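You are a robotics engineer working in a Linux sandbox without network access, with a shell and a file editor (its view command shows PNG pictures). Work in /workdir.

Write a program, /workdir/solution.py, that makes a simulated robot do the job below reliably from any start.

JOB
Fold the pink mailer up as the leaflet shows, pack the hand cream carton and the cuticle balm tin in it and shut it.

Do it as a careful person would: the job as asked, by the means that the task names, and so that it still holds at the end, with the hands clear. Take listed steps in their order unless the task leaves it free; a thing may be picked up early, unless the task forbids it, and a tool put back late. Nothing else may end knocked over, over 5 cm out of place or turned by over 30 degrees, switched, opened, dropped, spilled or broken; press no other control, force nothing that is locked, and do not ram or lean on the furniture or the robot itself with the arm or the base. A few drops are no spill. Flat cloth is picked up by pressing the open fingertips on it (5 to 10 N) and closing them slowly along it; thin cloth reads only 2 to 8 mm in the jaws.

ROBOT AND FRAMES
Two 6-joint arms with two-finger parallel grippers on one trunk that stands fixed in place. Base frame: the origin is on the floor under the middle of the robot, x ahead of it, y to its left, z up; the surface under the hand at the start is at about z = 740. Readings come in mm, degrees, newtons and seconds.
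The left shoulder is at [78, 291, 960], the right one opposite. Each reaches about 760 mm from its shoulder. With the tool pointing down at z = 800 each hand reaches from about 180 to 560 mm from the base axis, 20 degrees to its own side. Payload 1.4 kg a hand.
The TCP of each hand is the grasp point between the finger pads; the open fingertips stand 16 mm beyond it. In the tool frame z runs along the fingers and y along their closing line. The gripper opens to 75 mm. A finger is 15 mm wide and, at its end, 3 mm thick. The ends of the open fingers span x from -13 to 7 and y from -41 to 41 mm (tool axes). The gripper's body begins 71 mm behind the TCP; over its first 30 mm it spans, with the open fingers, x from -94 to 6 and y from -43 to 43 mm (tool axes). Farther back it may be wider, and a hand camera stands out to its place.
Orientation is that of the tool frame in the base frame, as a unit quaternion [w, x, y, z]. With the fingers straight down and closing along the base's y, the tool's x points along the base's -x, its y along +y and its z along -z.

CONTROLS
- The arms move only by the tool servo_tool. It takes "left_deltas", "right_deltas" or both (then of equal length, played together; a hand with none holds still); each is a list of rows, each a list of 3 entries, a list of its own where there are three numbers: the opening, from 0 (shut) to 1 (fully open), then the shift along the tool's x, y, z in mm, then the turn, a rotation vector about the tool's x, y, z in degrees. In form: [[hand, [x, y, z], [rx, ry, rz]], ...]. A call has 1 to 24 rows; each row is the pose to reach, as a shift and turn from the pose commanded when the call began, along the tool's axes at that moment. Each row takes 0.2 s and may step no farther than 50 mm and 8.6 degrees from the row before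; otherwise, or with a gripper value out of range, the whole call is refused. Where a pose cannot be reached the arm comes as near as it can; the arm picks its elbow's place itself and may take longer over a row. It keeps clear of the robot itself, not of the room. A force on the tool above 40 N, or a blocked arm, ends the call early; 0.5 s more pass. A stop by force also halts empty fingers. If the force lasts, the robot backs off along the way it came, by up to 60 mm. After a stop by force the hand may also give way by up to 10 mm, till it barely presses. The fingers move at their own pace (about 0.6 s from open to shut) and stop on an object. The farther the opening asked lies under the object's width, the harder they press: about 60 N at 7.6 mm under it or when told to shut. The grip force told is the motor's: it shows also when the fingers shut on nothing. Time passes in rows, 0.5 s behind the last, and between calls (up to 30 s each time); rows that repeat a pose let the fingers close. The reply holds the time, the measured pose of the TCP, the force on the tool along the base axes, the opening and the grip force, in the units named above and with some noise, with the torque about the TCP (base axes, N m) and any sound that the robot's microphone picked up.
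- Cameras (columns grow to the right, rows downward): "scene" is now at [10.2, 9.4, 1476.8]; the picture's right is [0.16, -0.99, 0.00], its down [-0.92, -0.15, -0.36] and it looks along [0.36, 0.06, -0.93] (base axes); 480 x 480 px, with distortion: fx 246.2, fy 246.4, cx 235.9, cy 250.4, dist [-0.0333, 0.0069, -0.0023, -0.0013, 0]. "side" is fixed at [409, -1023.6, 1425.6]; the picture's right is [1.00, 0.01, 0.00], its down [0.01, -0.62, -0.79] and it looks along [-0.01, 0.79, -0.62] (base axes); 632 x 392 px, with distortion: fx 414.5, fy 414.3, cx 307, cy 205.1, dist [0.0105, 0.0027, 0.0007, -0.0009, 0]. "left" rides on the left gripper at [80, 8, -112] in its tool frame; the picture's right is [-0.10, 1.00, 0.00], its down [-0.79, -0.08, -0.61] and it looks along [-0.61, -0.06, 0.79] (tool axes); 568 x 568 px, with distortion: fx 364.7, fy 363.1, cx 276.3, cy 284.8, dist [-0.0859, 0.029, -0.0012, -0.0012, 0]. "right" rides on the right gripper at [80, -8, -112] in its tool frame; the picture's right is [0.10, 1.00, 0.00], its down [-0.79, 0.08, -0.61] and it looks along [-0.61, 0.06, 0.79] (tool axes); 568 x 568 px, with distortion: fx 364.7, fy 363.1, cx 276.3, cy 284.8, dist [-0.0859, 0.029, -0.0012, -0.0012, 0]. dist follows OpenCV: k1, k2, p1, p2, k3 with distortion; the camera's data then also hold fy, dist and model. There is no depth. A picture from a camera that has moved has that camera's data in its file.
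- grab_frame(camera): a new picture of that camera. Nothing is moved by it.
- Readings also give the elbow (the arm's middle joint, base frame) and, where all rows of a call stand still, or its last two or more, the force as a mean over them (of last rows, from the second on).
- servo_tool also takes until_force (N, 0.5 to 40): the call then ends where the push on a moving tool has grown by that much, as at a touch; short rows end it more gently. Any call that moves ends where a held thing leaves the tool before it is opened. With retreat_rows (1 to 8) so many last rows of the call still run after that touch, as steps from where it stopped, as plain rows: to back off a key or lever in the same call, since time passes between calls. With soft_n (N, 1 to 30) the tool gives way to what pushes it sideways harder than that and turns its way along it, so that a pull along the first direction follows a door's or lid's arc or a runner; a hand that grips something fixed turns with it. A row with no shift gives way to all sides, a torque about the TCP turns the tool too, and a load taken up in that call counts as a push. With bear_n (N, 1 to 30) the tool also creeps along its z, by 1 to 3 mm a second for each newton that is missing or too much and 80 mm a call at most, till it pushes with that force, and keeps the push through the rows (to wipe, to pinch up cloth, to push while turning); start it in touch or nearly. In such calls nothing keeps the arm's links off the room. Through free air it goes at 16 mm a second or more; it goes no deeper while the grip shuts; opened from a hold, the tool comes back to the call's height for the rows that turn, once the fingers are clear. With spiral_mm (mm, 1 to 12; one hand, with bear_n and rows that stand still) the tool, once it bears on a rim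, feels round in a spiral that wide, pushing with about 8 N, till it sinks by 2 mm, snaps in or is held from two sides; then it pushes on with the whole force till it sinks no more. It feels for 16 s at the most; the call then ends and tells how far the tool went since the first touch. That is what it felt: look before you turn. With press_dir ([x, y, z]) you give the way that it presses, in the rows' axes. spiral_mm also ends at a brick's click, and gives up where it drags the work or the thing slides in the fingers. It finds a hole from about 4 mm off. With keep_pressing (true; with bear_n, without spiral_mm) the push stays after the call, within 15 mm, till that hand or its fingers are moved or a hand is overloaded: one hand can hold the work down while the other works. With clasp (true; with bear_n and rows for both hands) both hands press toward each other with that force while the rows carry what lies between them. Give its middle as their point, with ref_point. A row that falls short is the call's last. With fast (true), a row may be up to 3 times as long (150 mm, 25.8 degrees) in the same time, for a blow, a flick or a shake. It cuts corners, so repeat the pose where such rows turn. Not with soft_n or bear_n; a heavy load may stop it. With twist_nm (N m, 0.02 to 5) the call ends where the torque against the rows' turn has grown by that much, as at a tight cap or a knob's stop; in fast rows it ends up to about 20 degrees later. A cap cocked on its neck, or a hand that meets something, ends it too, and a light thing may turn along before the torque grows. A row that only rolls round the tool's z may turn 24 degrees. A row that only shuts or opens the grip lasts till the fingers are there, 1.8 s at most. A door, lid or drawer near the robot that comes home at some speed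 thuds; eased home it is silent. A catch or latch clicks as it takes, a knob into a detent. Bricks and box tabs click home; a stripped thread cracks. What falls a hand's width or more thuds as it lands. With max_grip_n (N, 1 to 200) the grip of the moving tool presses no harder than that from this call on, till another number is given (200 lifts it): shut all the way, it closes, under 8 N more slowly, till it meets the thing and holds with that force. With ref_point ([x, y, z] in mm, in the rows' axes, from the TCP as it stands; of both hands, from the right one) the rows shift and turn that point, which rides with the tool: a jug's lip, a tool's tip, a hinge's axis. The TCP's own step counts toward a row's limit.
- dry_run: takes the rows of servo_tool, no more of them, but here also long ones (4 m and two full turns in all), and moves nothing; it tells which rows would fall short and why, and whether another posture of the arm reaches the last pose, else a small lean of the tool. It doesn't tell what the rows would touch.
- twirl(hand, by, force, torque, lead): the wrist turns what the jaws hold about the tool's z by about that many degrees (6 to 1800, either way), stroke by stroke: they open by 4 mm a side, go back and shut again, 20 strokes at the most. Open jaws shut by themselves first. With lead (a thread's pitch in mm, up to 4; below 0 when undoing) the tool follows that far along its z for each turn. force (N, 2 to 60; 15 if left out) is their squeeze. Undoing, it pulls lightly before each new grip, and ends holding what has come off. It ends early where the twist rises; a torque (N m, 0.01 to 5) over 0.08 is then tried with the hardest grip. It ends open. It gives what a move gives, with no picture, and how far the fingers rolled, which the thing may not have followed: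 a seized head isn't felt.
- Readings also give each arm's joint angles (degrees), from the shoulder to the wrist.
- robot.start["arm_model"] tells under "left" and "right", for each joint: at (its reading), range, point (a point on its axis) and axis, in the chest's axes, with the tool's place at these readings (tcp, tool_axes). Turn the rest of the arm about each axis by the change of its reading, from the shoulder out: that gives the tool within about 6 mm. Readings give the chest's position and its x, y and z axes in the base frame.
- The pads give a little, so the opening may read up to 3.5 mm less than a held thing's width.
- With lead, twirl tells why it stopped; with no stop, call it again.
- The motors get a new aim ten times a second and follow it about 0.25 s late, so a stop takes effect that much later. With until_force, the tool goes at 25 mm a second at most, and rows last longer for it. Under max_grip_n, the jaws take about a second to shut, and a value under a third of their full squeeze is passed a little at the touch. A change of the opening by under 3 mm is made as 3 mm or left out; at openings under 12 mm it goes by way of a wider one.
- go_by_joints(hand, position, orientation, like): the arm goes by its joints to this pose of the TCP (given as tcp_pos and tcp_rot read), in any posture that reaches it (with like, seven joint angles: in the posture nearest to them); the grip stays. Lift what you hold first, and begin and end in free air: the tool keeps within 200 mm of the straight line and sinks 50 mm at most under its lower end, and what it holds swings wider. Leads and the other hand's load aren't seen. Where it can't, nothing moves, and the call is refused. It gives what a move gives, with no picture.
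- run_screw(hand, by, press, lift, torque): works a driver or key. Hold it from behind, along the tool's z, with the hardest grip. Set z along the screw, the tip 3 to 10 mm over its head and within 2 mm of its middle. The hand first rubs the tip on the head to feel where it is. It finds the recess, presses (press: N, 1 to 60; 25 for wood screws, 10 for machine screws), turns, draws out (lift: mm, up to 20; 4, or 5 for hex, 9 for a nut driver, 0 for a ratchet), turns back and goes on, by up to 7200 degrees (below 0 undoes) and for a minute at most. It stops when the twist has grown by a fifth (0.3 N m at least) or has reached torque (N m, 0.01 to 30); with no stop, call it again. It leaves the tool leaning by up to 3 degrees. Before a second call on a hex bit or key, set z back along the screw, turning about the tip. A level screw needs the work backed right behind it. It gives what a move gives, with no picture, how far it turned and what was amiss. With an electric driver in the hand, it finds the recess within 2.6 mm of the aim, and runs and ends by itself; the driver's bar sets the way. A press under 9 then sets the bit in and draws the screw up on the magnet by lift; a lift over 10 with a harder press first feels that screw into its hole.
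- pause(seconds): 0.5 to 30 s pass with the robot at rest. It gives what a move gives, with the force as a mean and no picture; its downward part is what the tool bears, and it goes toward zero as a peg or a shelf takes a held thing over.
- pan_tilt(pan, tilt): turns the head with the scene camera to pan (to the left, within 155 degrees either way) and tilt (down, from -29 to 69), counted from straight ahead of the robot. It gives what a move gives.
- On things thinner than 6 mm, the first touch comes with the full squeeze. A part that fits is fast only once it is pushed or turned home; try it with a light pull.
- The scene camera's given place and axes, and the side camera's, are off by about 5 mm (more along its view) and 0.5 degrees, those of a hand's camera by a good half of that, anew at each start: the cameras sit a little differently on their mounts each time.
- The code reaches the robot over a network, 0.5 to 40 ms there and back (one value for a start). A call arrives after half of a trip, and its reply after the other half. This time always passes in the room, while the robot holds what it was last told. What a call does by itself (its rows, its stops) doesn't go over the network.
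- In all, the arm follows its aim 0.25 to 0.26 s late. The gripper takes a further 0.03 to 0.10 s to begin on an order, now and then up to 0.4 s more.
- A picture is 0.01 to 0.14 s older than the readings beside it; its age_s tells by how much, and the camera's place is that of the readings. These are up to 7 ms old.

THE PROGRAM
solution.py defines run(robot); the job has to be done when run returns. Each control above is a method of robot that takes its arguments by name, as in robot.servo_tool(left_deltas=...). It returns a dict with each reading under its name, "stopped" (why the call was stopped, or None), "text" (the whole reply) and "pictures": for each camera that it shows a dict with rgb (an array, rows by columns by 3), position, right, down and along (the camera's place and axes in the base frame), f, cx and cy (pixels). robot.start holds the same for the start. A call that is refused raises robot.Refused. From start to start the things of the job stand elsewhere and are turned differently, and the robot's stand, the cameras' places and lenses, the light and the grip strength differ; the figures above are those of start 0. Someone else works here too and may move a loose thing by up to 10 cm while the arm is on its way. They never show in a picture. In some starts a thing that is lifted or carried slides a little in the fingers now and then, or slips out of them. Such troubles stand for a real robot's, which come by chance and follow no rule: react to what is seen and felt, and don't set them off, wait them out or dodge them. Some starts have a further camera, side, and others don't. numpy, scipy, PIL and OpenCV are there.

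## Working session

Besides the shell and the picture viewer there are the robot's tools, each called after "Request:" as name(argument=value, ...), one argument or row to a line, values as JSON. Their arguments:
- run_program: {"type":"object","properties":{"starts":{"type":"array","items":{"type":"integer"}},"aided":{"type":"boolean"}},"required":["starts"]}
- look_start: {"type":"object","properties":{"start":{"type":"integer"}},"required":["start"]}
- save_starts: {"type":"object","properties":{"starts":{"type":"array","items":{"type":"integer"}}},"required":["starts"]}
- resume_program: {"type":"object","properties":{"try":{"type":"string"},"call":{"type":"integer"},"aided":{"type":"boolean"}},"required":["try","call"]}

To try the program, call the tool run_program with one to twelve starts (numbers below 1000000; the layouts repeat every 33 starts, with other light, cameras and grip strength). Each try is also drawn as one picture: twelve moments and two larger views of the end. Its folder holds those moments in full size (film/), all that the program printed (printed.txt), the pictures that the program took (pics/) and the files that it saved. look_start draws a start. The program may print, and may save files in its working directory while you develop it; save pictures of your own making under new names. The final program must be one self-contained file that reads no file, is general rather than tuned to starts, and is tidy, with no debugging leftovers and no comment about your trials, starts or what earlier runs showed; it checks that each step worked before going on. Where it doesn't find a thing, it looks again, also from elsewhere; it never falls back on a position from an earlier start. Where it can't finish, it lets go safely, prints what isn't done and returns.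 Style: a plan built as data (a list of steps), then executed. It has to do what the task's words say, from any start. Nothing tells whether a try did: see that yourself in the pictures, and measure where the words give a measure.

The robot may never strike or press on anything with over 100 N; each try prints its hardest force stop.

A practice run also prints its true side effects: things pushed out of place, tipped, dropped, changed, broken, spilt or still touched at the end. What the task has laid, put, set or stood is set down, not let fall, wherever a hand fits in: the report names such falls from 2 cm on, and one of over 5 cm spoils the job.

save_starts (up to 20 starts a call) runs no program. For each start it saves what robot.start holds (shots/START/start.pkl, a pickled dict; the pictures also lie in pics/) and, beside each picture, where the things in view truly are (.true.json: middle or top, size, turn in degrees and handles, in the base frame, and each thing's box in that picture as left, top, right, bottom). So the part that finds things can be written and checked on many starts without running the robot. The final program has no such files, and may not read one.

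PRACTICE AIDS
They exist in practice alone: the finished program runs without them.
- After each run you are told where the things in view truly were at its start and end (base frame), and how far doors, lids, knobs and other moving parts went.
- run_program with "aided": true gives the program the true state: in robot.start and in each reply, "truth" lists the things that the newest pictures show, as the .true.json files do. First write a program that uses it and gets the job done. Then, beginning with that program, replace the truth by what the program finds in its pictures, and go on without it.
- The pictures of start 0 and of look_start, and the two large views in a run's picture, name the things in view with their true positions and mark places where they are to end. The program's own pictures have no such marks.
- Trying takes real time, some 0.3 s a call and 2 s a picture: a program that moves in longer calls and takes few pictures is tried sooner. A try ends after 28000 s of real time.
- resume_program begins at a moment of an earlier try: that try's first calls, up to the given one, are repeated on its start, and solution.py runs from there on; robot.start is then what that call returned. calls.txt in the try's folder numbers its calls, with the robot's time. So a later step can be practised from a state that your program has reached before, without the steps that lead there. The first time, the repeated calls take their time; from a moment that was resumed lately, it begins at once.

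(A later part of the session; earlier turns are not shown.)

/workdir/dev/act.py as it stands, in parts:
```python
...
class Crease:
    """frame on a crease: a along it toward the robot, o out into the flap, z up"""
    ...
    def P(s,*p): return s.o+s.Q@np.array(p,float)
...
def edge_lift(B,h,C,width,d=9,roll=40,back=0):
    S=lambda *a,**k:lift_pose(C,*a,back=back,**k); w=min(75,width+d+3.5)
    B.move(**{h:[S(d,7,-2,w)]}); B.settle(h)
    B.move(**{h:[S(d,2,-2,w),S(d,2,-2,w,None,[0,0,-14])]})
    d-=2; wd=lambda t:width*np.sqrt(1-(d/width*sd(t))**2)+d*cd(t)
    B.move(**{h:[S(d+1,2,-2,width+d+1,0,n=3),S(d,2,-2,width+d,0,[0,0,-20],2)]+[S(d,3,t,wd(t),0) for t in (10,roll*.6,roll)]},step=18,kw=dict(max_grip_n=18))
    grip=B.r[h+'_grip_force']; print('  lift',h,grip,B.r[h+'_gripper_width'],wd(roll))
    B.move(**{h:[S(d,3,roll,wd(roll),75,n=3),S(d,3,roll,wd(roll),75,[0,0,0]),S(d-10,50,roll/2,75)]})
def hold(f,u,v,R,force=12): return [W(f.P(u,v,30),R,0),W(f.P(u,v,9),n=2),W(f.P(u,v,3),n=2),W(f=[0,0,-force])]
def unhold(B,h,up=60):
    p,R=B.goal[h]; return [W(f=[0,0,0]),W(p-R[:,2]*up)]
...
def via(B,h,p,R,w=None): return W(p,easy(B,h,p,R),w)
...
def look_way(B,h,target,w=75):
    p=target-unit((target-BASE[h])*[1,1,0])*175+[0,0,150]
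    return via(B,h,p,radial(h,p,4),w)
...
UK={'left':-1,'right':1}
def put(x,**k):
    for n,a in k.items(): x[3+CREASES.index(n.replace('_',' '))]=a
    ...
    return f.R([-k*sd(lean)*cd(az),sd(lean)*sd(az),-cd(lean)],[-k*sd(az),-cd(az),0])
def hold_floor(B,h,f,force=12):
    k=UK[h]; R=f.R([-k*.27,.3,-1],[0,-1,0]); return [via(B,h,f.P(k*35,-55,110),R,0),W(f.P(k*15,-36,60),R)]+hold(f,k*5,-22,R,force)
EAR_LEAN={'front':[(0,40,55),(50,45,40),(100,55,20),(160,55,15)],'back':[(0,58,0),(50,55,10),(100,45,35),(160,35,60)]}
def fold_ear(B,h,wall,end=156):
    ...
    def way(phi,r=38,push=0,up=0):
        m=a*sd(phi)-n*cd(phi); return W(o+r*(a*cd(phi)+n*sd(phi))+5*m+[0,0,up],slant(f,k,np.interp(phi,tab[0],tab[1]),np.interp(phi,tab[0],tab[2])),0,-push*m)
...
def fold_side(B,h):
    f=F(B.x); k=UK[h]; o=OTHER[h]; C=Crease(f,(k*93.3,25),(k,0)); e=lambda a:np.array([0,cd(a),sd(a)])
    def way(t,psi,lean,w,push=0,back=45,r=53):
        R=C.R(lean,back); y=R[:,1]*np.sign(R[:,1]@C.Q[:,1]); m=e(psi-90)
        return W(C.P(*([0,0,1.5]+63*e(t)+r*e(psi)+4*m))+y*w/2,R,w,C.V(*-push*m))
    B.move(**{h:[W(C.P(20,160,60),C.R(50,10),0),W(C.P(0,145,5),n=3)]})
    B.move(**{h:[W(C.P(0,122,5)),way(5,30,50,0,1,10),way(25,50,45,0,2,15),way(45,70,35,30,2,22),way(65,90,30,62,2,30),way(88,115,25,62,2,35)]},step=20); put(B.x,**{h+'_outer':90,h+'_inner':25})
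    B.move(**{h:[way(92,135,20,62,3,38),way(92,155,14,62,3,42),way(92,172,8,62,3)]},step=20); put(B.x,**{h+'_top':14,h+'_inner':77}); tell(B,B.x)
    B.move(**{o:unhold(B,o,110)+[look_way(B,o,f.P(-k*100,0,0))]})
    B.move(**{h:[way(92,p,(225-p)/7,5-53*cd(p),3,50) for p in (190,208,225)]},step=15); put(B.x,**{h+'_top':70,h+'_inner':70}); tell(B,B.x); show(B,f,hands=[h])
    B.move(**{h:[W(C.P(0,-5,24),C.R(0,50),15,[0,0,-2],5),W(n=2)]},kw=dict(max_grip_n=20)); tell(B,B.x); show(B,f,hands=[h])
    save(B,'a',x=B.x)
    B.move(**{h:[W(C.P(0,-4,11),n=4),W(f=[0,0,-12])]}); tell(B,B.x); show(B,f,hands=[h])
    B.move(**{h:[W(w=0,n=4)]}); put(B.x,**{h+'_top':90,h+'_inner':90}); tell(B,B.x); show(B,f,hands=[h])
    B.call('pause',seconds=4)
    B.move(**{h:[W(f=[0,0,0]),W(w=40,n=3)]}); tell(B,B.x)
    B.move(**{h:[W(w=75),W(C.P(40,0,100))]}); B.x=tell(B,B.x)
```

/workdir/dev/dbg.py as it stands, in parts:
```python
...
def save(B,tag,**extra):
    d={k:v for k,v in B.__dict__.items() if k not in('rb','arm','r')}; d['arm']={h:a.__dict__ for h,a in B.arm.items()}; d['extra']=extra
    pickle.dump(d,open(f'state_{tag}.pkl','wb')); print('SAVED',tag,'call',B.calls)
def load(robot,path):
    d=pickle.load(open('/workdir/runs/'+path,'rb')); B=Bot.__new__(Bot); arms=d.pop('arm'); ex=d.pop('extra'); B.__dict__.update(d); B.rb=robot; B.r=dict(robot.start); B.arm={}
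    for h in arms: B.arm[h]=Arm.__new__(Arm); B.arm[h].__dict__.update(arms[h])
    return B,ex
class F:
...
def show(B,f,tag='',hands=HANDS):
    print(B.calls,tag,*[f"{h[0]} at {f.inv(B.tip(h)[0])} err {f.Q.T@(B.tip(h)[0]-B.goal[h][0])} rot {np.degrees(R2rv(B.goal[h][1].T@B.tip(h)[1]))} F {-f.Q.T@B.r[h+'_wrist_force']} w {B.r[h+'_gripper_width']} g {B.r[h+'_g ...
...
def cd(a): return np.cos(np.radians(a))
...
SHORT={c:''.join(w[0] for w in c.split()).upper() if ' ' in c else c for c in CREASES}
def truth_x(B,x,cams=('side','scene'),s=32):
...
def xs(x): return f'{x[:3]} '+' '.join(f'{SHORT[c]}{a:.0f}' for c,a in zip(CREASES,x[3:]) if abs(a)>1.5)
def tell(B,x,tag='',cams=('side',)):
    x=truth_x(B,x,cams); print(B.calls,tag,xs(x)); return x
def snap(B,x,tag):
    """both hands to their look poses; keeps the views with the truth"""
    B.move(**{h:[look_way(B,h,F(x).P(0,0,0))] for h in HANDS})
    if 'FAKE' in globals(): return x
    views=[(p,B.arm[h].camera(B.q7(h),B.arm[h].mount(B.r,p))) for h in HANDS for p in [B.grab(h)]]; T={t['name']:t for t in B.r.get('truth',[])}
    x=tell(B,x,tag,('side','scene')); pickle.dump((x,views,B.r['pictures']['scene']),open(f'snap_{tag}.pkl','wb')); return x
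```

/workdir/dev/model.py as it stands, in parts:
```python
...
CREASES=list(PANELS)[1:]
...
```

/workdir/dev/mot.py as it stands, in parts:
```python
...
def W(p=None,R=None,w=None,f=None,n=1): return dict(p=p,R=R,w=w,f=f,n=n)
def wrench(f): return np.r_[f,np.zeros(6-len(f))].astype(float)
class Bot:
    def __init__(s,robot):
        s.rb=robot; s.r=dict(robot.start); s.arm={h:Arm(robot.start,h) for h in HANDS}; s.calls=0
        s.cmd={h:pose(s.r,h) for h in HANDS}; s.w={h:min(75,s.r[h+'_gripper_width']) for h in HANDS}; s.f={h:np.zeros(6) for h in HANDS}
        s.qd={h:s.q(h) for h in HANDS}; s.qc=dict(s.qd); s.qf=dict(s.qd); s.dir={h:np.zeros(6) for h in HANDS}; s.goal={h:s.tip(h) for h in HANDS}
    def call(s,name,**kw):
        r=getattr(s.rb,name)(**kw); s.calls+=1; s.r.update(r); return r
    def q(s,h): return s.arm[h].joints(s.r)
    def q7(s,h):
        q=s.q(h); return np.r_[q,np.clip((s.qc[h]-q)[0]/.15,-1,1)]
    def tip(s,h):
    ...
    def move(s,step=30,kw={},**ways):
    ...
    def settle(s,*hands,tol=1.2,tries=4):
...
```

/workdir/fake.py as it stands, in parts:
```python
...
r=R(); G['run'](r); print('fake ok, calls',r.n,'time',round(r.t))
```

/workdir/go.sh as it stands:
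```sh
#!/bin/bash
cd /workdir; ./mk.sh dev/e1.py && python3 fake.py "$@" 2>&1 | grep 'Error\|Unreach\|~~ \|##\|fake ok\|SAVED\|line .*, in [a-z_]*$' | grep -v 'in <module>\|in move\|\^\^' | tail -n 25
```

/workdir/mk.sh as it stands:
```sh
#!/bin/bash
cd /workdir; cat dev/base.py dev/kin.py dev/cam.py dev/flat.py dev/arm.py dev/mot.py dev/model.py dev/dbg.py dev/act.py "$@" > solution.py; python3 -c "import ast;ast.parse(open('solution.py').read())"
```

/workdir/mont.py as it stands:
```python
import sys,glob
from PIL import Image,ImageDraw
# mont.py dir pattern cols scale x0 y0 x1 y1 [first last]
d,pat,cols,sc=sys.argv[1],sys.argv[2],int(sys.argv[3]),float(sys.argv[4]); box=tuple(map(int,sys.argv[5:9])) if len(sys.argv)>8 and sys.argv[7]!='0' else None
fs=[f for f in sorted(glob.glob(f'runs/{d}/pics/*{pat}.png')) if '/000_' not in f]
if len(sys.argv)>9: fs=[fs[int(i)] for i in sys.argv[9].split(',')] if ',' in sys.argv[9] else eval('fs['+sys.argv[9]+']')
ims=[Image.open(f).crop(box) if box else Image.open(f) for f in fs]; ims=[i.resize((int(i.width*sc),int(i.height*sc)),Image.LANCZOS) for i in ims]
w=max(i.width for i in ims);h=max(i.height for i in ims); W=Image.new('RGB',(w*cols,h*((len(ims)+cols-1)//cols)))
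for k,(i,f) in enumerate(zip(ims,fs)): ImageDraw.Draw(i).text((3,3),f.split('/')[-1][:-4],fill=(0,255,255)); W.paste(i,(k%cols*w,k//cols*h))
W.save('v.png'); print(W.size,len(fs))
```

```bash
cd /workdir
python3 - <<'E'
s=open('/workdir/dev/act.py').read()
i=s.index("    B.move(**{o:unhold(B,o,110)+[look_way")
s=s[:i]+'''    B.move(**{h:[way(92,p,(225-p)/7,5-53*cd(p),3,45) for p in (190,208,225)]},step=15); put(B.x,**{h+'_top':70,h+'_inner':70}); tell(B,B.x); show(B,f,hands=[h])
    R=C.R(0,45); press=lambda P:np.r_[0,0,-P,np.cross(R@[.006,0,-.087],[0,0,-P])]
    B.move(**{h:[W(C.P(0,-6,24),R,18,[0,0,0],4),W(n=2),W(C.P(0,-6,14),f=press(4),n=3),W(C.P(0,-5,11),f=press(22))]},kw=dict(max_grip_n=20)); tell(B,B.x); show(B,f,hands=[h])
    for attempt in range(3):
        n=B.clicks
        B.move(**{h:[W(w=0,f=press(22)),W(n=7)]},kw=dict(max_grip_n=22)); put(B.x,**{h+'_top':90,h+'_inner':90}); tell(B,B.x); show(B,f,hands=[h])
        B.move(**{h:[W(n=5)]},kw=dict(max_grip_n=4)); tell(B,B.x); show(B,f,hands=[h])
        B.move(**{h:[W(w=14),W(n=5)]}); tell(B,B.x); show(B,f,hands=[h])
        B.move(**{h:[W(f=press(3)),W(n=3)]}); tell(B,B.x)
        if B.clicks>n: break
    B.move(**{h:[W(f=[0,0,0]),W(w=50,n=3),W(C.P(40,0,100))]},kw=dict(max_grip_n=200)); B.x=tell(B,B.x)
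def lift_side(B,h):
    k=UK[h]; C=Crease(F(B.x),(k*163.1,-5),(k,0)); B.move(**{h:[W(C.P(0,30,110),C.R(2,24),75),W(C.P(0,30,40))]})
    edge_lift(B,h,C,60,9,42,24); B.move(**{h:[W(C.P(0,50,120),C.R(2,18))]}); put(B.x,**{h+'_inner':20}); B.x=tell(B,B.x)
'''
s=s.replace("def hold_floor(B,h,f,force=12):\n    k=UK[h]; R=f.R([-k*.27,.3,-1],[0,-1,0]); return [via(B,h,f.P(k*35,-55,110),R,0),W(f.P(k*15,-36,60),R)]+hold(f,k*5,-22,R,force)",
"def hold_floor(B,h,f,force=12,u=5):\n    k=UK[h]; R=f.R([-k*.24,.3,-1],[0,-1,0]); return [via(B,h,f.P(k*(u+25),-55,110),R,0),W(f.P(k*(u+10),-36,60),R)]+hold(f,k*u,-22,R,force)")
open('/workdir/dev/act.py','w').write(s)
s=open('/workdir/dev/mot.py').read()
s=s.replace("s.calls+=1; s.r.update(r); return r","s.calls+=1; s.r.update(r); s.clicks+=r['text'].count('click'); return r").replace("class Bot:\n","class Bot:\n    clicks=0\n")
open('/workdir/dev/mot.py','w').write(s)
E
cat > dev/e1.py <<'E'
def run(robot):
    B,ex=load(robot,'044_start32/state_a.pkl'); B.x=ex['x']; B.x[:3]=424.9,-22.2,274.3; put(B.x,right_top=90,right_inner=90,front=88,back=88); f=F(B.x)
    B.move(right=[W(w=50,n=2),W(f.P(90,-20,110))],kw=dict(max_grip_n=200)); B.x=tell(B,B.x)
    B.move(right=[look_way(B,'right',f.P(130,0,0))])
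    lift_side(B,'left'); f=F(B.x)
    B.move(right=hold_floor(B,'right',f,u=28),kw=dict(max_grip_n=200))
    fold_ear(B,'left','front'); fold_ear(B,'left','back'); save(B,'a',x=B.x)
    B.move(left=[W(f.P(-190,0,120))]); fold_side(B,'left')
    B.move(right=unhold(B,'right',110)); B.x=snap(B,B.x,'tray')
    save(B,'b',x=B.x)
E
./go.sh 32 044_start32/state_a.pkl
```

```text
   ~~ 176 l finger/LFE -1
   ~~ 177 l finger/LFE -1 finger/front 3
   ~~ 179 l finger/LFE -1
   ~~ 181 l finger/LBE 1
   ~~ 182 l finger/LBE -1
   ~~ 183 l finger/LBE -1 finger/LFE -0 rail/LW -1 bar/LFE -2 bar/LW 3
   ~~ 185 l finger/LFE -1 finger/LBE -1 bar/LFE -1 rail/LW -0
   ~~ 189 l bar/tuck -2 rail/LI 3
   ~~ 190 l finger/LI -1
   ~~ 191 l finger/LI -1 rail/LT 0 rail/LI 1
   ~~ 192 l finger/LI -1 rail/LT 0 rail/LI 1 finger/LO 3
   ~~ 193 l finger/LO 3 rail/LT 2 rail/LI 3
   ~~ 194 l finger/LO 3 rail/LT 2 rail/LI 3
   ~~ 195 l rail/LT 2 rail/LI 3
   ~~ 196 l rail/LT 2 rail/LI 3 finger/LO 3
   ~~ 197 l finger/LO 3 rail/LT 2 rail/LI 3
   ~~ 198 l finger/LO 3 rail/LT 2 rail/LI 3
   ~~ 199 l rail/LT 2 rail/LI 3
   ~~ 200 l rail/LT 2 rail/LI 3 finger/LO 3
   ~~ 201 l finger/LO 3 rail/LT 2 rail/LI 3
   ~~ 202 l finger/LO 3 rail/LT 2 rail/LI 3
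   ~~ 203 l rail/LT 2 rail/LI 3
   ~~ 204 l rail/LT 2 rail/LI 3
   ~~ 205 r housing/tuck -10
   ~~ 206 r bar/Obar 11
```

```bash
cd /workdir && sed -i "s/B.move(right=unhold(B,'right',110));/B.move(right=unhold(B,'right',50)+[W(f.P(50,-70,110))]);/" dev/e1.py && ./go.sh 32 044_start32/state_a.pkl | tail -4
```

```text
   ~~ 203 l rail/LT 2 rail/LI 3
   ~~ 204 l rail/LT 2 rail/LI 3
   ~~ 205 r housing/tuck -10
   ~~ 206 r bar/Obar 11
```

Request:
resume_program(
  try="runs/044_start32",
  call=160,
  aided=true,
)

```text
start 32: the program ran to its end; ended at 386 s after 76 calls; force stops 2, the hardest at 40 N; side effects: none; picture: runs/045_start32/film.png
truly, at the start (base frame, mm): pink mailer middle [424.0, -33.0, 741.0], turned -81.0 degrees; hand cream carton middle [510.0, 248.0, 750.0], turned -178.0 degrees; pink mailer inside top [427.0, -32.0, 743.0], turned -81.0 degrees; cuticle balm tin middle [546.0, -325.0, 749.0], turned -139.0 degrees; pink mailer left inner wall middle [393.0, 159.0, 741.0], turned to 0.0 degrees (shut 90.0, open 0.0); pink mailer right inner wall middle [454.0, -224.0, 741.0], turned to 0.0 degrees (shut 90.0, open 0.0); pink mailer left wall top middle [399.0, 125.0, 741.0], turned to 0.0 degrees (shut 90.0, open 0.0); pink mailer right wall top middle [448.0, -191.0, 741.0], turned to 0.0 degrees (shut 90.0, open 0.0); pink mailer right front ear middle [356.0, -160.0, 741.0], turned to -0.0 degrees (shut 90.0, open 0.0)
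truly, at the end (base frame, mm): pink mailer middle [424.0, -21.0, 741.0], turned -70.0 degrees; hand cream carton middle [510.0, 248.0, 750.0], turned -178.0 degrees; pink mailer inside top [427.0, -19.0, 743.0], turned -70.0 degrees; cuticle balm tin middle [546.0, -325.0, 749.0], turned -139.0 degrees; pink mailer left inner wall middle [388.0, 78.0, 809.0], turned to 80.8 degrees (shut 90.0, open 0.0); pink mailer left wall top middle [379.0, 105.0, 794.0], turned to 26.7 degrees (shut 90.0, open 0.0); pink mailer left front ear middle [363.0, 54.0, 772.0], turned to 89.1 degrees (shut 90.0, open 0.0); pink mailer left lid wing middle [443.0, 98.0, 860.0], turned to -1.3 degrees (shut 90.0, open 0.0); pink mailer left outer wall middle [386.0, 86.0, 766.0], turned to 51.3 degrees (shut 90.0, open 0.0); pink mailer left back ear middle [423.0, 75.0, 772.0], turned to 89.2 degrees (shut 90.0, open 0.0); pink mailer front wall middle [369.0, -40.0, 773.0], turned to 88.1 degrees (shut 90.0, open 0.0); pink mailer right wall top middle [454.0, -106.0, 805.0], turned to 78.8 degrees (shut 90.0, open 0.0); pink mailer right front ear middle [423.0, -116.0, 772.0], turned to 89.5 degrees (shut 90.0, open 0.0); pink mailer tuck flap middle [473.0, -3.0, 941.0], turned to 14.6 degrees (shut 90.0, open 0.0); pink mailer lid middle [478.0, -1.0, 859.0], turned to -1.2 degrees (shut 90.0, open 0.0); pink mailer right inner wall middle [453.0, -102.0, 775.0], turned to 100.4 degrees (shut 90.0, open 0.0)
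truly, parts that move: pink mailer left inner wall turns from 90 (shut) to 0 (open) degrees: 0 at the start, 0 to 136.1 on the way, 80.8 at the end; pink mailer right inner wall turns from 90 (shut) to 0 (open) degrees: 0 at the start, 0 to 131.6 on the way, 100.4 at the end; pink mailer left wall top turns from 90 (shut) to 0 (open) degrees: 0 at the start, -1.5 to 58 on the way, 26.7 at the end; pink mailer right wall top turns from 90 (shut) to 0 (open) degrees: 0 at the start, 0 to 79.9 on the way, 78.8 at the end; pink mailer right front ear turns from 90 (shut) to 0 (open) degrees: -0 at the start, -0 to 90.3 on the way, 89.5 at the end; pink mailer right outer wall turns from 90 (shut) to 0 (open) degrees: 90.4 at the start, 89.3 to 90.4 on the way, 89.7 at the end; pink mailer right back ear turns from 90 (shut) to 0 (open) degrees: 89.9 at the start, 89.4 to 90.7 on the way, 89.5 at the end; pink mailer back wall turns from 90 (shut) to 0 (open) degrees: 80.9 at the start, 80.9 to 91.3 on the way, 89.9 at the end
 RBE90 RO90 RT79 RI100
206  l at [-68.1  33.1  33.1] err [20.2  8.1 22.1] rot [ 3.4 -3.8 -0.9] F [  2.   10.2 -29.2] w 55.8 g 18.6
208  [439.9 -31.2 272.3] front86 back91 tuck16 LFE89 LBE118 LO86 LI116 RFE90 RBE90 RO90 RT79 RI100
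208  l at [-67.4  32.8  31.6] err [20.9  7.8 20.6] rot [ 3.6 -3.7 -1.1] F [  1.9   9.1 -28.1] w 56.2 g 6.5
210  [439.9 -31.2 272.3] front86 back91 tuck16 LFE89 LBE118 LO88 LT2 LI116 RFE90 RBE90 RO90 RT79 RI100
210  l at [-66.9  33.   29.5] err [21.4  8.  18.5] rot [ 3.8 -3.6 -1.3] F [  1.    9.3 -26.4] w 56.2 g 6.5
212  [439.9 -31.2 272.3] front86 back91 tuck16 LFE89 LBE116 LO88 LT3 LI116 RFE90 RBE90 RO90 RT79 RI100
214  [440.9 -31.2 272.3] front86 back91 tuck16 LFE89 LBE104 LO87 LI126 RFE90 RBE90 RO90 RT79 RI100
214  l at [-68.8  33.2  25.3] err [19.5  8.2 14.3] rot [ 3.1 -3.6 -0.5] F [  1.3   6.  -24. ] w 51.5 g 20.2
  !! 215 ['stopped in row 1 (left hand): the force on the tool passed its limit at 40 N (the readings are from after the stop); the commanded pose is now the measured one']
216  [439.9 -29.2 272.3] front88 back91 tuck16 LFE89 LBE89 LO88 LT6 LI134 RFE90 RBE90 RO90 RT79 RI100
216  l at [-69.7  36.5  25.2] err [0. 0. 0.] rot [0. 0. 0.] F [-1.3 -0.4 -4.1] w 42.5 g 2.4
218  [439.9 -29.2 272.3] front88 back91 tuck16 LFE89 LBE90 LO89 LT6 LI136 RFE90 RBE90 RO90 RT79 RI100
218  l at [-69.6  35.5  24.6] err [ 0.1 -1.  -0.5] rot [-0.   0.3  0.4] F [ 0.5  1.7 -4. ] w 40.7 g 5.6
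220  [439.9 -29.2 272.3] front88 back91 tuck16 LFE89 LBE90 LO89 LT6 LI136 RFE90 RBE90 RO90 RT79 RI100
222  [438.9 -29.2 271.3] front88 back90 tuck16 LFE90 LBE90 LO90 LT42 LI129 RFE90 RBE90 RO90 RT79 RI100
222  l at [-85.1  30.9  16.3] err [-15.5  -5.6  -8.9] rot [-3.   1.   2.9] F [ -0.7   0.4 -22.6] w 15.8 g 14.9
224  [438.9 -29.2 271.3] front88 back90 tuck16 LFE90 LBE90 LO90 LT57 LI122 RFE90 RBE90 RO90 RT79 RI100
224  l at [-88.3  31.3  15.5] err [-18.6  -5.2  -9.7] rot [-3.6  0.9  3.1] F [ -0.3   1.2 -25.3] w 9.0 g 36.8
226  [437.9 -29.2 271.3] front88 back90 tuck16 LFE90 LBE90 LO90 LT58 LI117 RFE90 RBE90 RO90 RT79 RI100
226  l at [-86.6  31.5  15.4] err [-16.9  -5.   -9.8] rot [-3.2  0.9  3. ] F [ -2.   -1.7 -22. ] w 14.0 g 0.1
228  [437.9 -29.2 271.3] front88 back90 tuck16 LFE90 LBE90 LO90 LT57 LI118 RFE90 RBE90 RO90 RT79 RI100
230  [418.9 -14.2 286.3] front88 back88 tuck16 LFE89 LBE89 LO52 LT27 LI81 RFE90 RBE90 RO90 RT79 RI100
236 tray [424.9 -16.2 290.3] front88 back88 tuck15 LFE89 LBE89 LO51 LT27 LI81 RFE90 RBE90 RO90 RT79 RI100
SAVED b call 236
```

```bash
cd /workdir && head -32 runs/045_start32/printed.txt | sed 's/RFE90 RBE90 RO90 RT79 RI100//'
```

```text
162  [423.9 -24.2 275.3] front88 back88 tuck16 RFE90 RBE90 RO90 RT80 RI99
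  lift left 11.7 60.5 65.01890894475822
174  [422.9 -27.2 275.3] front88 back88 tuck16 LI22 RFE90 RBE90 RO90 RT80 RI99
178  [423.9 -26.2 275.3] front88 back88 tuck16 LFE49 LI22 RFE90 RBE90 RO90 RT80 RI99
180  [423.9 -26.2 275.3] front88 back88 tuck16 LFE106 LI22 RFE90 RBE90 RO90 RT80 RI99
182  [423.9 -26.2 275.3] front88 back88 tuck16 LFE166 LI22 RFE90 RBE90 RO90 RT80 RI99
185  [422.9 -26.2 275.3] front88 back88 tuck16 LFE99 LI22 RFE90 RBE90 RO90 RT80 RI99
188  [422.9 -26.2 275.3] front88 back88 tuck16 LFE99 LBE54 LI24 RFE90 RBE90 RO90 RT80 RI100
190  [422.9 -26.2 275.3] front88 back88 tuck16 LFE99 LBE105 LI24 RFE90 RBE90 RO90 RT80 RI100
192  [422.9 -26.2 275.3] front88 back88 tuck16 LFE99 LBE169 LI22 LW-5 RFE90 RBE90 RO90 RT80 RI100
195  [422.9 -26.2 275.3] front88 back88 tuck16 LFE99 LBE101 LI24 RFE90 RBE90 RO90 RT80 RI100
SAVED a call 195
  !! 198 ['stopped in row 3 (left hand): the force on the tool passed its limit at 40 N (the readings are from after the stop); the commanded pose is now the measured one']
200  [424.9 -27.2 275.3] front88 back88 tuck16 LFE89 LBE101 LO80 LT11 LI98 RFE90 RBE90 RO90 RT80 RI100
202  [430.9 -28.2 274.3] front87 back88 tuck16 LFE89 LBE119 LO82 LT6 LI111 
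202  l at [-71.5  27.   49.8] err [ 0.5  2.  19.9] rot [-0.6 -1.7  1.4] F [  2.3   6.7 -12.8] w 59.0 g 16.1
204  [439.9 -31.2 272.3] front86 back91 tuck16 LFE89 LBE120 LO84 LI116 
204  l at [-69.4  32.5  34.5] err [18.9  7.5 23.5] rot [ 3.3 -3.6 -0.9] F [  2.    8.9 -28.1] w 56.9 g 15.6
206  [439.9 -31.2 272.3] front86 back91 tuck16 LFE89 LBE119 LO86 LI118 
206  l at [-68.1  33.1  33.1] err [20.2  8.1 22.1] rot [ 3.4 -3.8 -0.9] F [  2.   10.2 -29.2] w 55.8 g 18.6
208  [439.9 -31.2 272.3] front86 back91 tuck16 LFE89 LBE118 LO86 LI116 
208  l at [-67.4  32.8  31.6] err [20.9  7.8 20.6] rot [ 3.6 -3.7 -1.1] F [  1.9   9.1 -28.1] w 56.2 g 6.5
210  [439.9 -31.2 272.3] front86 back91 tuck16 LFE89 LBE118 LO88 LT2 LI116 
210  l at [-66.9  33.   29.5] err [21.4  8.  18.5] rot [ 3.8 -3.6 -1.3] F [  1.    9.3 -26.4] w 56.2 g 6.5
212  [439.9 -31.2 272.3] front86 back91 tuck16 LFE89 LBE116 LO88 LT3 LI116 
214  [440.9 -31.2 272.3] front86 back91 tuck16 LFE89 LBE104 LO87 LI126 
214  l at [-68.8  33.2  25.3] err [19.5  8.2 14.3] rot [ 3.1 -3.6 -0.5] F [  1.3   6.  -24. ] w 51.5 g 20.2
  !! 215 ['stopped in row 1 (left hand): the force on the tool passed its limit at 40 N (the readings are from after the stop); the commanded pose is now the measured one']
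216  [439.9 -29.2 272.3] front88 back91 tuck16 LFE89 LBE89 LO88 LT6 LI134 
216  l at [-69.7  36.5  25.2] err [0. 0. 0.] rot [0. 0. 0.] F [-1.3 -0.4 -4.1] w 42.5 g 2.4
218  [439.9 -29.2 272.3] front88 back91 tuck16 LFE89 LBE90 LO89 LT6 LI136 
218  l at [-69.6  35.5  24.6] err [ 0.1 -1.  -0.5] rot [-0.   0.3  0.4] F [ 0.5  1.7 -4. ] w 40.7 g 5.6
```

```bash
cd /workdir
python3 - <<'E'
s=open('/workdir/dev/act.py').read()
s=s.replace("W(C.P(0,145,5),n=3)]})","W(C.P(0,145,10),n=3)]}); show(B,f,hands=[h])").replace("W(C.P(0,122,5)),way(5,30","W(C.P(0,116,10)),way(5,30").replace("back=45,r=53","back=45,r=48")
open('/workdir/dev/act.py','w').write(s)
E
cat > dev/e1.py <<'E'
def run(robot):
    B,ex=load(robot,'045_start32/state_a.pkl'); B.x=ex['x']; f=F(B.x)
    B.move(left=[W(f.P(-190,0,120))]); fold_side(B,'left')
    B.move(right=unhold(B,'right',50)+[W(f.P(50,-70,110))]); B.x=snap(B,B.x,'tray')
    save(B,'b',x=B.x)
E
./go.sh 32 045_start32/state_a.pkl | head
```

```text
SAVED b call 216
fake ok, calls 216 time 43
   ~~ 199 l finger/LI 1 bar/tuck -2
   ~~ 200 l finger/LI -1
   ~~ 201 l finger/LI -1 rail/LT 0 rail/LI 1
   ~~ 202 l finger/LI -1 rail/LT 0 rail/LI 1 finger/LBE 2 finger/LO 3
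   ~~ 203 l finger/LBE 2 finger/LO 3 rail/LT 2 rail/LI 3
   ~~ 204 l finger/LBE 2 finger/LO 3 rail/LT 2 rail/LI 3
   ~~ 205 l rail/LT 2 rail/LI 3
   ~~ 206 l rail/LT 2 rail/LI 3 finger/LBE 2 finger/LO 3
```

Request:
resume_program(
  try="runs/045_start32",
  call=195,
  aided=true,
)

```text
start 32: the program ran to its end; ended at 383 s after 41 calls; force stops 0; side effects: none; picture: runs/046_start32/film.png
truly, at the start (base frame, mm): pink mailer middle [424.0, -33.0, 741.0], turned -81.0 degrees; hand cream carton middle [510.0, 248.0, 750.0], turned -178.0 degrees; pink mailer inside top [427.0, -32.0, 743.0], turned -81.0 degrees; cuticle balm tin middle [546.0, -325.0, 749.0], turned -139.0 degrees; pink mailer left inner wall middle [393.0, 159.0, 741.0], turned to 0.0 degrees (shut 90.0, open 0.0); pink mailer right inner wall middle [454.0, -224.0, 741.0], turned to 0.0 degrees (shut 90.0, open 0.0); pink mailer left wall top middle [399.0, 125.0, 741.0], turned to 0.0 degrees (shut 90.0, open 0.0); pink mailer right wall top middle [448.0, -191.0, 741.0], turned to 0.0 degrees (shut 90.0, open 0.0); pink mailer right front ear middle [356.0, -160.0, 741.0], turned to -0.0 degrees (shut 90.0, open 0.0)
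truly, at the end (base frame, mm): pink mailer middle [416.0, -34.0, 741.0], turned -86.0 degrees; hand cream carton middle [510.0, 248.0, 750.0], turned -178.0 degrees; pink mailer inside top [420.0, -33.0, 743.0], turned -86.0 degrees; cuticle balm tin middle [546.0, -325.0, 749.0], turned -139.0 degrees; pink mailer left inner wall middle [409.0, 68.0, 804.0], turned to 76.3 degrees (shut 90.0, open 0.0); pink mailer left wall top middle [407.0, 99.0, 794.0], turned to 39.7 degrees (shut 90.0, open 0.0); pink mailer left front ear middle [378.0, 55.0, 772.0], turned to 89.0 degrees (shut 90.0, open 0.0); pink mailer right front ear middle [389.0, -126.0, 772.0], turned to 89.5 degrees (shut 90.0, open 0.0); pink mailer right wall top middle [421.0, -124.0, 805.0], turned to 79.5 degrees (shut 90.0, open 0.0); pink mailer left outer wall middle [408.0, 79.0, 766.0], turned to 51.5 degrees (shut 90.0, open 0.0); pink mailer left lid wing middle [468.0, 75.0, 860.0], turned to -1.3 degrees (shut 90.0, open 0.0); pink mailer front wall middle [358.0, -37.0, 773.0], turned to 88.5 degrees (shut 90.0, open 0.0); pink mailer right inner wall middle [421.0, -120.0, 775.0], turned to 99.8 degrees (shut 90.0, open 0.0); pink mailer right outer wall middle [421.0, -127.0, 773.0], turned to 89.6 degrees (shut 90.0, open 0.0); pink mailer left back ear middle [442.0, 59.0, 772.0], turned to 89.0 degrees (shut 90.0, open 0.0); pink mailer right lid wing middle [481.0, -135.0, 860.0], turned to 0.1 degrees (shut 90.0, open 0.0)
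truly, parts that move: pink mailer left inner wall turns from 90 (shut) to 0 (open) degrees: 0 at the start, 0 to 133.5 on the way, 76.3 at the end; pink mailer right inner wall turns from 90 (shut) to 0 (open) degrees: 0 at the start, 0 to 99.8 on the way, 99.8 at the end; pink mailer left wall top turns from 90 (shut) to 0 (open) degrees: 0 at the start, -0.3 to 70 on the way, 39.7 at the end; pink mailer right wall top turns from 90 (shut) to 0 (open) degrees: 0 at the start, 0 to 79.9 on the way, 79.5 at the end; pink mailer right front ear turns from 90 (shut) to 0 (open) degrees: -0 at the start, -0 to 89.5 on the way, 89.5 at the end; pink mailer right outer wall turns from 90 (shut) to 0 (open) degrees: 89.6 at the start, 89.6 to 89.6 on the way, 89.6 at the end; pink mailer right back ear turns from 90 (shut) to 0 (open) degrees: 89.5 at the start, 89.5 to 89.5 on the way, 89.5 at the end; pink mailer back wall turns from 90 (shut) to 0 (open) degrees: 87.7 at the start, 87.7 to 90 on the way, 89.6 at the end
.5  -3.6] rot [-0.9  2.5  1.7] F [ -3.7   4.6 -30.8] w 22.0 g 10.5
206  [422.9 -25.2 276.3] front88 back90 tuck16 LFE90 LBE90 LO90 LT58 LI122 RFE90 RBE90 RO90 RT80 RI100
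206  l at [-95.4  14.1   6.7] err [ -7.1 -10.9  -4.3] rot [-2.6  1.7  1.8] F [ -0.1   4.7 -29. ] w 8.6 g 24.7
208  [422.9 -25.2 275.3] front88 back90 tuck16 LFE90 LBE90 LO90 LT59 LI121 RFE90 RBE90 RO90 RT80 RI100
208  l at [-95.5  14.2   6.6] err [ -7.2 -10.8  -4.4] rot [-2.5  1.7  1.8] F [ -0.1   5.1 -28.3] w 9.0 g 24.8
210  [422.9 -25.2 275.3] front88 back90 tuck16 LFE90 LBE90 LO90 LT62 LI113 RFE90 RBE90 RO90 RT80 RI100
210  l at [-93.6  14.4   6.3] err [ -5.3 -10.6  -4.7] rot [-2.2  1.6  1.5] F [ -1.6   5.1 -28.9] w 14.0 g 0.2
212  [422.9 -25.2 275.3] front88 back90 tuck16 LFE90 LBE90 LO90 LT64 LI112 RFE90 RBE90 RO90 RT80 RI100
214  [422.9 -25.2 275.3] front88 back90 tuck16 LFE90 LBE90 LO90 LT66 LI114 RFE90 RBE90 RO90 RT80 RI100
214  l at [-95.1  15.4   6.4] err [-6.8 -9.6 -4.6] rot [-2.4  1.5  1.6] F [  0.9   5.3 -26.8] w 9.0 g 23.8
216  [422.9 -25.2 275.3] front88 back90 tuck16 LFE90 LBE90 LO90 LT66 LI114 RFE90 RBE90 RO90 RT80 RI100
216  l at [-95.1  15.5   6.4] err [-6.8 -9.5 -4.6] rot [-2.3  1.5  1.7] F [  2.    4.6 -27.9] w 9.0 g 23.2
218  [422.9 -25.2 275.3] front88 back90 tuck16 LFE90 LBE90 LO90 LT70 LI106 RFE90 RBE90 RO90 RT80 RI100
218  l at [-93.4  15.7   6.5] err [-5.1 -9.3 -4.5] rot [-2.2  1.3  1.5] F [  0.2   3.4 -28. ] w 14.0 g 0.7
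220  [423.9 -25.2 275.3] front88 back90 tuck16 LFE90 LBE90 LO90 LT70 LI106 RFE90 RBE90 RO90 RT80 RI100
222  [423.9 -25.2 275.3] front88 back90 tuck16 LFE90 LBE90 LO90 LT70 LI110 RFE90 RBE90 RO90 RT80 RI100
222  l at [-94.6  16.4   6.4] err [-6.3 -8.6 -4.6] rot [-2.1  1.3  1.6] F [  1.3   4.6 -27.9] w 8.6 g 35.4
224  [423.9 -25.2 275.3] front88 back90 tuck16 LFE90 LBE90 LO90 LT70 LI110 RFE90 RBE90 RO90 RT80 RI100
224  l at [-94.6  16.4   6.4] err [-6.3 -8.6 -4.6] rot [-2.1  1.3  1.7] F [  1.8   4.6 -27.6] w 8.6 g 34.9
226  [423.9 -25.2 275.3] front88 back90 tuck16 LFE90 LBE90 LO90 LT70 LI109 RFE90 RBE90 RO90 RT80 RI100
226  l at [-93.4  16.2   6.2] err [-5.1 -8.8 -4.8] rot [-1.9  1.3  1.5] F [ -0.3   3.3 -28. ] w 13.7 g 0.1
228  [423.9 -25.2 275.3] front88 back90 tuck16 LFE90 LBE90 LO90 LT69 LI109 RFE90 RBE90 RO90 RT80 RI100
230  [423.9 -25.2 275.3] front88 back88 tuck16 LFE89 LBE89 LO52 LT40 LI76 RFE90 RBE90 RO90 RT80 RI100
236 tray [416.9 -29.2 274.3] front88 back88 tuck16 LFE89 LBE89 LO52 LT40 LI76 RFE90 RBE90 RO90 RT80 RI100
SAVED b call 236
```

```bash
cd /workdir && head -8 runs/046_start32/printed.txt | sed 's/RFE90 RBE90 RO90 RT80 RI100//'; python3 mont.py 046_start32 side 3 2.2 240 130 420 260 0:6
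```

```text
197  l at [-235.4   22.7    6.3] err [ 2.9 -2.3 -3.7] rot [-0.4  0.3 -0.3] F [-0.   1.9 -2. ] w 0.0 g 0.0
200  [422.9 -26.2 275.3] front88 back88 tuck16 LFE90 LBE101 LO84 LT18 LI90 
202  [422.9 -26.2 275.3] front88 back90 tuck16 LFE90 LBE90 LO90 LT15 LI134 
202  l at [-80.9  18.9  22.3] err [ -5.3  -6.1 -11. ] rot [-2.   1.5  1.7] F [-0.7 -0.2 -1.7] w 45.7 g 0.6
204  [422.9 -25.2 276.3] front88 back90 tuck16 LFE90 LBE90 LO90 LT32 LI132 
204  l at [-89.1  13.5   7.4] err [ -0.8 -11.5  -3.6] rot [-0.9  2.5  1.7] F [ -3.7   4.6 -30.8] w 22.0 g 10.5
206  [422.9 -25.2 276.3] front88 back90 tuck16 LFE90 LBE90 LO90 LT58 LI122 
206  l at [-95.4  14.1   6.7] err [ -7.1 -10.9  -4.3] rot [-2.6  1.7  1.8] F [ -0.1   4.7 -29. ] w 8.6 g 24.7
(1188, 572) 6
```

View /workdir/v.png

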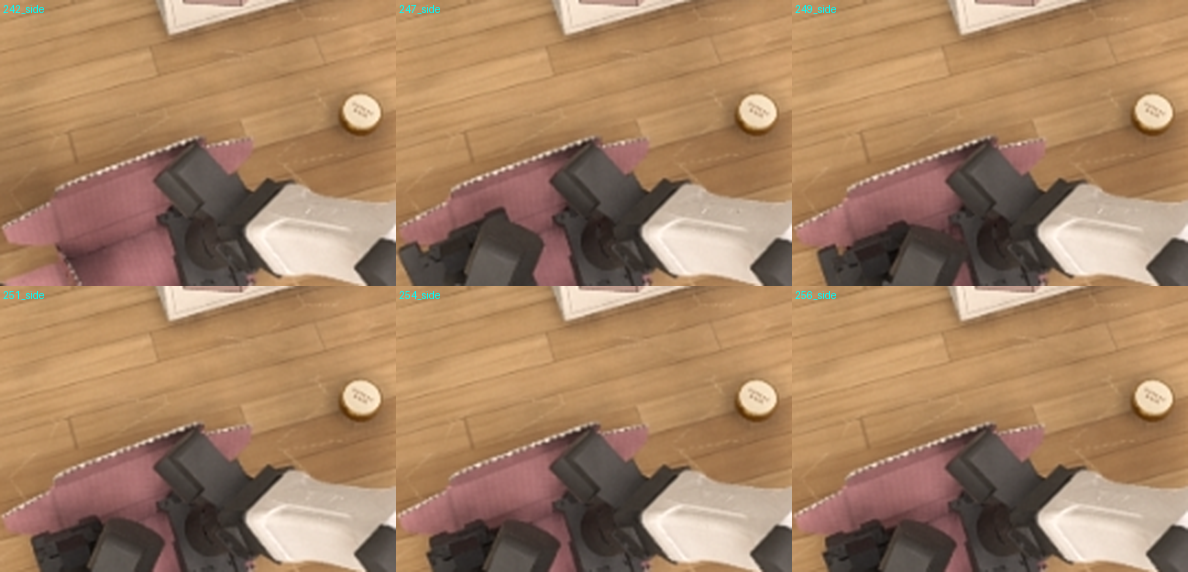

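```bash
cd /workdir
python3 - <<'E'
s=open('/workdir/dev/act.py').read()
i=s.index("    R=C.R(0,45); press="); j=s.index("def lift_side")
s=s[:i]+'''    R=C.R(0,50); press=lambda P:np.r_[0,0,-P,np.cross(R@[.006,0,-.087],[0,0,-P])]
    B.move(**{h:[W(C.P(-17,-7,30),R,26,[0,0,0],4),W(w=18,n=3)]},kw=dict(max_grip_n=20)); B.settle(h); tell(B,B.x); show(B,f,hands=[h])
    B.move(**{h:[W(C.P(-17,-6,19),n=3),W(C.P(-17,-5,16),f=press(22)),W(n=2)]}); tell(B,B.x); show(B,f,hands=[h])
    for attempt in range(3):
        n=B.clicks
        B.move(**{h:[W(w=0,f=press(22)),W(n=7)]},kw=dict(max_grip_n=22)); put(B.x,**{h+'_top':90,h+'_inner':90}); tell(B,B.x); show(B,f,hands=[h])
        B.move(**{h:[W(w=14),W(n=5)]}); tell(B,B.x); show(B,f,hands=[h])
        B.move(**{h:[W(w=30),W(n=3)]}); tell(B,B.x)
        if B.clicks>n: break
        B.move(**{h:[W(f=press(3)),W(n=3)]}); tell(B,B.x)
        if B.clicks>n: break
    B.move(**{h:[W(f=[0,0,0]),W(w=50,n=3),W(C.P(40,0,100))]},kw=dict(max_grip_n=200)); B.x=tell(B,B.x)
'''+s[j:]
s=s.replace("W(C.P(0,145,10),n=3)]}); show(B,f,hands=[h])","W(C.P(0,145,10),n=3)]}); B.settle(h)")
open('/workdir/dev/act.py','w').write(s)
s=open('/workdir/dev/dbg.py').read()
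s=s.replace("def tell(B,x,tag='',cams=('side',)):\n    x=truth_x(B,x,cams); print(B.calls,tag,xs(x)); return x",
"def tell(B,x,tag='',cams=('side',)):\n    x=truth_x(B,x,cams); old=getattr(B,'told',x+9); print(B.calls,tag,x[:3],*[f'{SHORT[c]}{a:.0f}' for c,a,b in zip(CREASES,x[3:],old[3:]) if abs(a-b)>.8]); B.told=x.copy(); return x")
open('/workdir/dev/dbg.py','w').write(s)
E
./go.sh 32 045_start32/state_a.pkl | head -14
```

```text
SAVED b call 225
fake ok, calls 225 time 50
   ~~ 203 l finger/LI 1 bar/tuck -2
   ~~ 204 l finger/LI -1
   ~~ 205 l finger/LI -0
   ~~ 210 l finger/LI -1 rail/LT -1 rail/LI -0
   ~~ 211 l finger/LI -1 rail/LT -1 rail/LI -0 finger/LO 3
   ~~ 212 l finger/LO 3 rail/LT 1 rail/LI 2
   ~~ 213 l rail/LT 1 rail/LI 2
   ~~ 214 l rail/LT 1 rail/LI 2
   ~~ 215 l rail/LT 1 rail/LI 2 finger/LO 3
   ~~ 216 l finger/LO 3 rail/LT 1 rail/LI 2
   ~~ 217 l rail/LT 1 rail/LI 2
   ~~ 218 l rail/LT 1 rail/LI 2
```

Request:
resume_program(
  try="runs/045_start32",
  call=195,
  aided=true,
)

```text
start 32: the program ran to its end; ended at 393 s after 52 calls; force stops 0; side effects: none; picture: runs/047_start32/film.png
truly, at the start (base frame, mm): pink mailer middle [424.0, -33.0, 741.0], turned -81.0 degrees; hand cream carton middle [510.0, 248.0, 750.0], turned -178.0 degrees; pink mailer inside top [427.0, -32.0, 743.0], turned -81.0 degrees; cuticle balm tin middle [546.0, -325.0, 749.0], turned -139.0 degrees; pink mailer left inner wall middle [393.0, 159.0, 741.0], turned to 0.0 degrees (shut 90.0, open 0.0); pink mailer right inner wall middle [454.0, -224.0, 741.0], turned to 0.0 degrees (shut 90.0, open 0.0); pink mailer left wall top middle [399.0, 125.0, 741.0], turned to 0.0 degrees (shut 90.0, open 0.0); pink mailer right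 wall top middle [448.0, -191.0, 741.0], turned to 0.0 degrees (shut 90.0, open 0.0); pink mailer right front ear middle [356.0, -160.0, 741.0], turned to -0.0 degrees (shut 90.0, open 0.0)
truly, at the end (base frame, mm): pink mailer middle [429.0, -29.0, 741.0], turned -83.0 degrees; hand cream carton middle [510.0, 248.0, 750.0], turned -178.0 degrees; pink mailer inside top [433.0, -29.0, 743.0], turned -83.0 degrees; cuticle balm tin middle [546.0, -325.0, 749.0], turned -139.0 degrees; pink mailer left inner wall middle [417.0, 71.0, 804.0], turned to 71.5 degrees (shut 90.0, open 0.0); pink mailer left wall top middle [413.0, 102.0, 794.0], turned to 45.9 degrees (shut 90.0, open 0.0); pink mailer left front ear middle [386.0, 56.0, 772.0], turned to 89.0 degrees (shut 90.0, open 0.0); pink mailer left outer wall middle [415.0, 83.0, 766.0], turned to 51.6 degrees (shut 90.0, open 0.0); pink mailer left lid wing middle [478.0, 82.0, 860.0], turned to -1.3 degrees (shut 90.0, open 0.0); pink mailer right wall top middle [440.0, -119.0, 805.0], turned to 79.6 degrees (shut 90.0, open 0.0); pink mailer right front ear middle [408.0, -123.0, 772.0], turned to 89.5 degrees (shut 90.0, open 0.0); pink mailer front wall middle [372.0, -36.0, 773.0], turned to 88.3 degrees (shut 90.0, open 0.0); pink mailer left back ear middle [450.0, 64.0, 772.0], turned to 89.0 degrees (shut 90.0, open 0.0); pink mailer right inner wall middle [439.0, -115.0, 775.0], turned to 99.6 degrees (shut 90.0, open 0.0); pink mailer right outer wall middle [440.0, -122.0, 773.0], turned to 89.6 degrees (shut 90.0, open 0.0); pink mailer right lid wing middle [503.0, -127.0, 860.0], turned to 0.1 degrees (shut 90.0, open 0.0)
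truly, parts that move: pink mailer left inner wall turns from 90 (shut) to 0 (open) degrees: 0 at the start, 0 to 138.2 on the way, 71.5 at the end; pink mailer right inner wall turns from 90 (shut) to 0 (open) degrees: 0 at the start, 0 to 99.6 on the way, 99.6 at the end; pink mailer left wall top turns from 90 (shut) to 0 (open) degrees: 0 at the start, 0 to 89.6 on the way, 45.9 at the end; pink mailer right wall top turns from 90 (shut) to 0 (open) degrees: 0 at the start, 0 to 79.8 on the way, 79.6 at the end; pink mailer right front ear turns from 90 (shut) to 0 (open) degrees: -0 at the start, -0 to 89.5 on the way, 89.5 at the end; pink mailer front wall turns from 90 (shut) to 0 (open) degrees: 88.4 at the start, 88.2 to 88.4 on the way, 88.3 at the end; pink mailer right outer wall turns from 90 (shut) to 0 (open) degrees: 89.6 at the start, 89.6 to 89.6 on the way, 89.6 at the end; pink mailer left lid wing turns from 90 (shut) to 0 (open) degrees: -1.3 at the start, -1.3 to -1.3 on the way, -1.3 at the end
204  [422.9 -26.2 275.3] front88 back88 lid-0 tuck16 LFE90 LBE101 LO90 LT17 LI87 LW-1 RFE90 RBE90 RO90 RT80 RI100 RW0
206  [422.9 -26.2 275.3] LBE90 LT16 LI138
206  l at [-85.5  19.4  22.4] err [-10.   -5.6 -11. ] rot [-2.1  1.8  1.4] F [ 1.1  1.5 -1.1] w 44.3 g 1.5
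212  [426.9 -27.2 273.3] LT39 LI128
212  l at [-84.7  40.2  26.9] err [ 1.6 -1.8 -3.1] rot [ 0.1  1.  -0.5] F [-5.6  0.8  3.3] w 18.0 g 2.4
  !! 213 ['stopped in row 1 (left hand): the held thing left the tool; the commanded pose is now the measured one']
215  [427.9 -26.2 273.3] LT54 LI116
215  l at [-88.6  37.1  14.9] err [-0.3 -4.9 -1.1] rot [-0.1  0.8  1.5] F [ -0.9   4.9 -25.4] w 17.6 g 0.3
217  [427.9 -26.2 273.3] LT68 LI112
217  l at [-91.8  37.9  15.2] err [-3.5 -4.1 -0.8] rot [-0.9  0.3  1.9] F [ -0.8   4.1 -25.1] w 9.0 g 20.5
219  [427.9 -26.2 273.3] LT70 LI105
219  l at [-90.1  38.3  15.6] err [-1.8 -3.7 -0.4] rot [-0.6  0.2  1.5] F [ -1.6   3.6 -25.2] w 14.0 g 0.1
221  [427.9 -26.2 273.3]
223  [429.9 -26.2 272.3] LO88 LT65 LI94
225  [429.9 -26.2 272.3] LFE91 LBE91 LO90 LT72 LI99
225  l at [-88.3  40.4  15.2] err [-0.  -1.6 -0.8] rot [0.2 0.3 0.7] F [  1.2   2.8 -25.9] w 15.8 g 18.9
227  [429.9 -26.2 272.3]
227  l at [-88.4  40.4  15.1] err [-0.1 -1.6 -0.9] rot [0.2 0.3 0.7] F [ -0.1   2.4 -25.4] w 15.8 g 11.5
229  [429.9 -26.2 272.3] LFE89 LBE89 LO88 LT81 LI77
231  [429.9 -26.2 272.3]
233  [429.9 -26.2 272.3] LO90 LT79 LI88
233  l at [-86.2  40.7  14.8] err [ 2.1 -1.3 -1.2] rot [0.4 0.1 0.4] F [  1.1   1.3 -24.7] w 19.4 g 21.2
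235  [429.9 -26.2 272.3]
235  l at [-86.3  40.7  14.9] err [ 2.  -1.3 -1.1] rot [0.4 0.1 0.4] F [  1.6   1.1 -25.1] w 19.4 g 20.4
237  [429.9 -26.2 272.3] LO89 LT90 LI68
239  [429.9 -26.2 272.3] LT84 LI74
241  [426.9 -23.2 275.3] LO52 LT46 LI72
247 tray [429.9 -24.2 277.3]
SAVED b call 247
```

```bash
cd /workdir
python3 - <<'E'
s=open('/workdir/dev/act.py').read()
i=s.index("    for attempt in range(3):\n        n=B.clicks"); j=s.index("    B.move(**{h:[W(f=[0,0,0]),W(w=50,n=3)")
s=s[:i]+'''    n=B.clicks
    for attempt in range(5):
        B.move(**{h:[W(w=0,f=press(22)),W(n=6)]},kw=dict(max_grip_n=25)); put(B.x,**{h+'_top':90,h+'_inner':90}); tell(B,B.x); show(B,f,hands=[h])
        if B.clicks>n: break
        B.move(**{h:[W(w=13),W(f=press(26)),W(n=5)]}); tell(B,B.x); show(B,f,hands=[h])
        if B.clicks>n: break
'''+s[j:]
open('/workdir/dev/act.py','w').write(s)
E
./go.sh 32 045_start32/state_a.pkl | head -2
```

```text
SAVED b call 223
fake ok, calls 223 time 46
```

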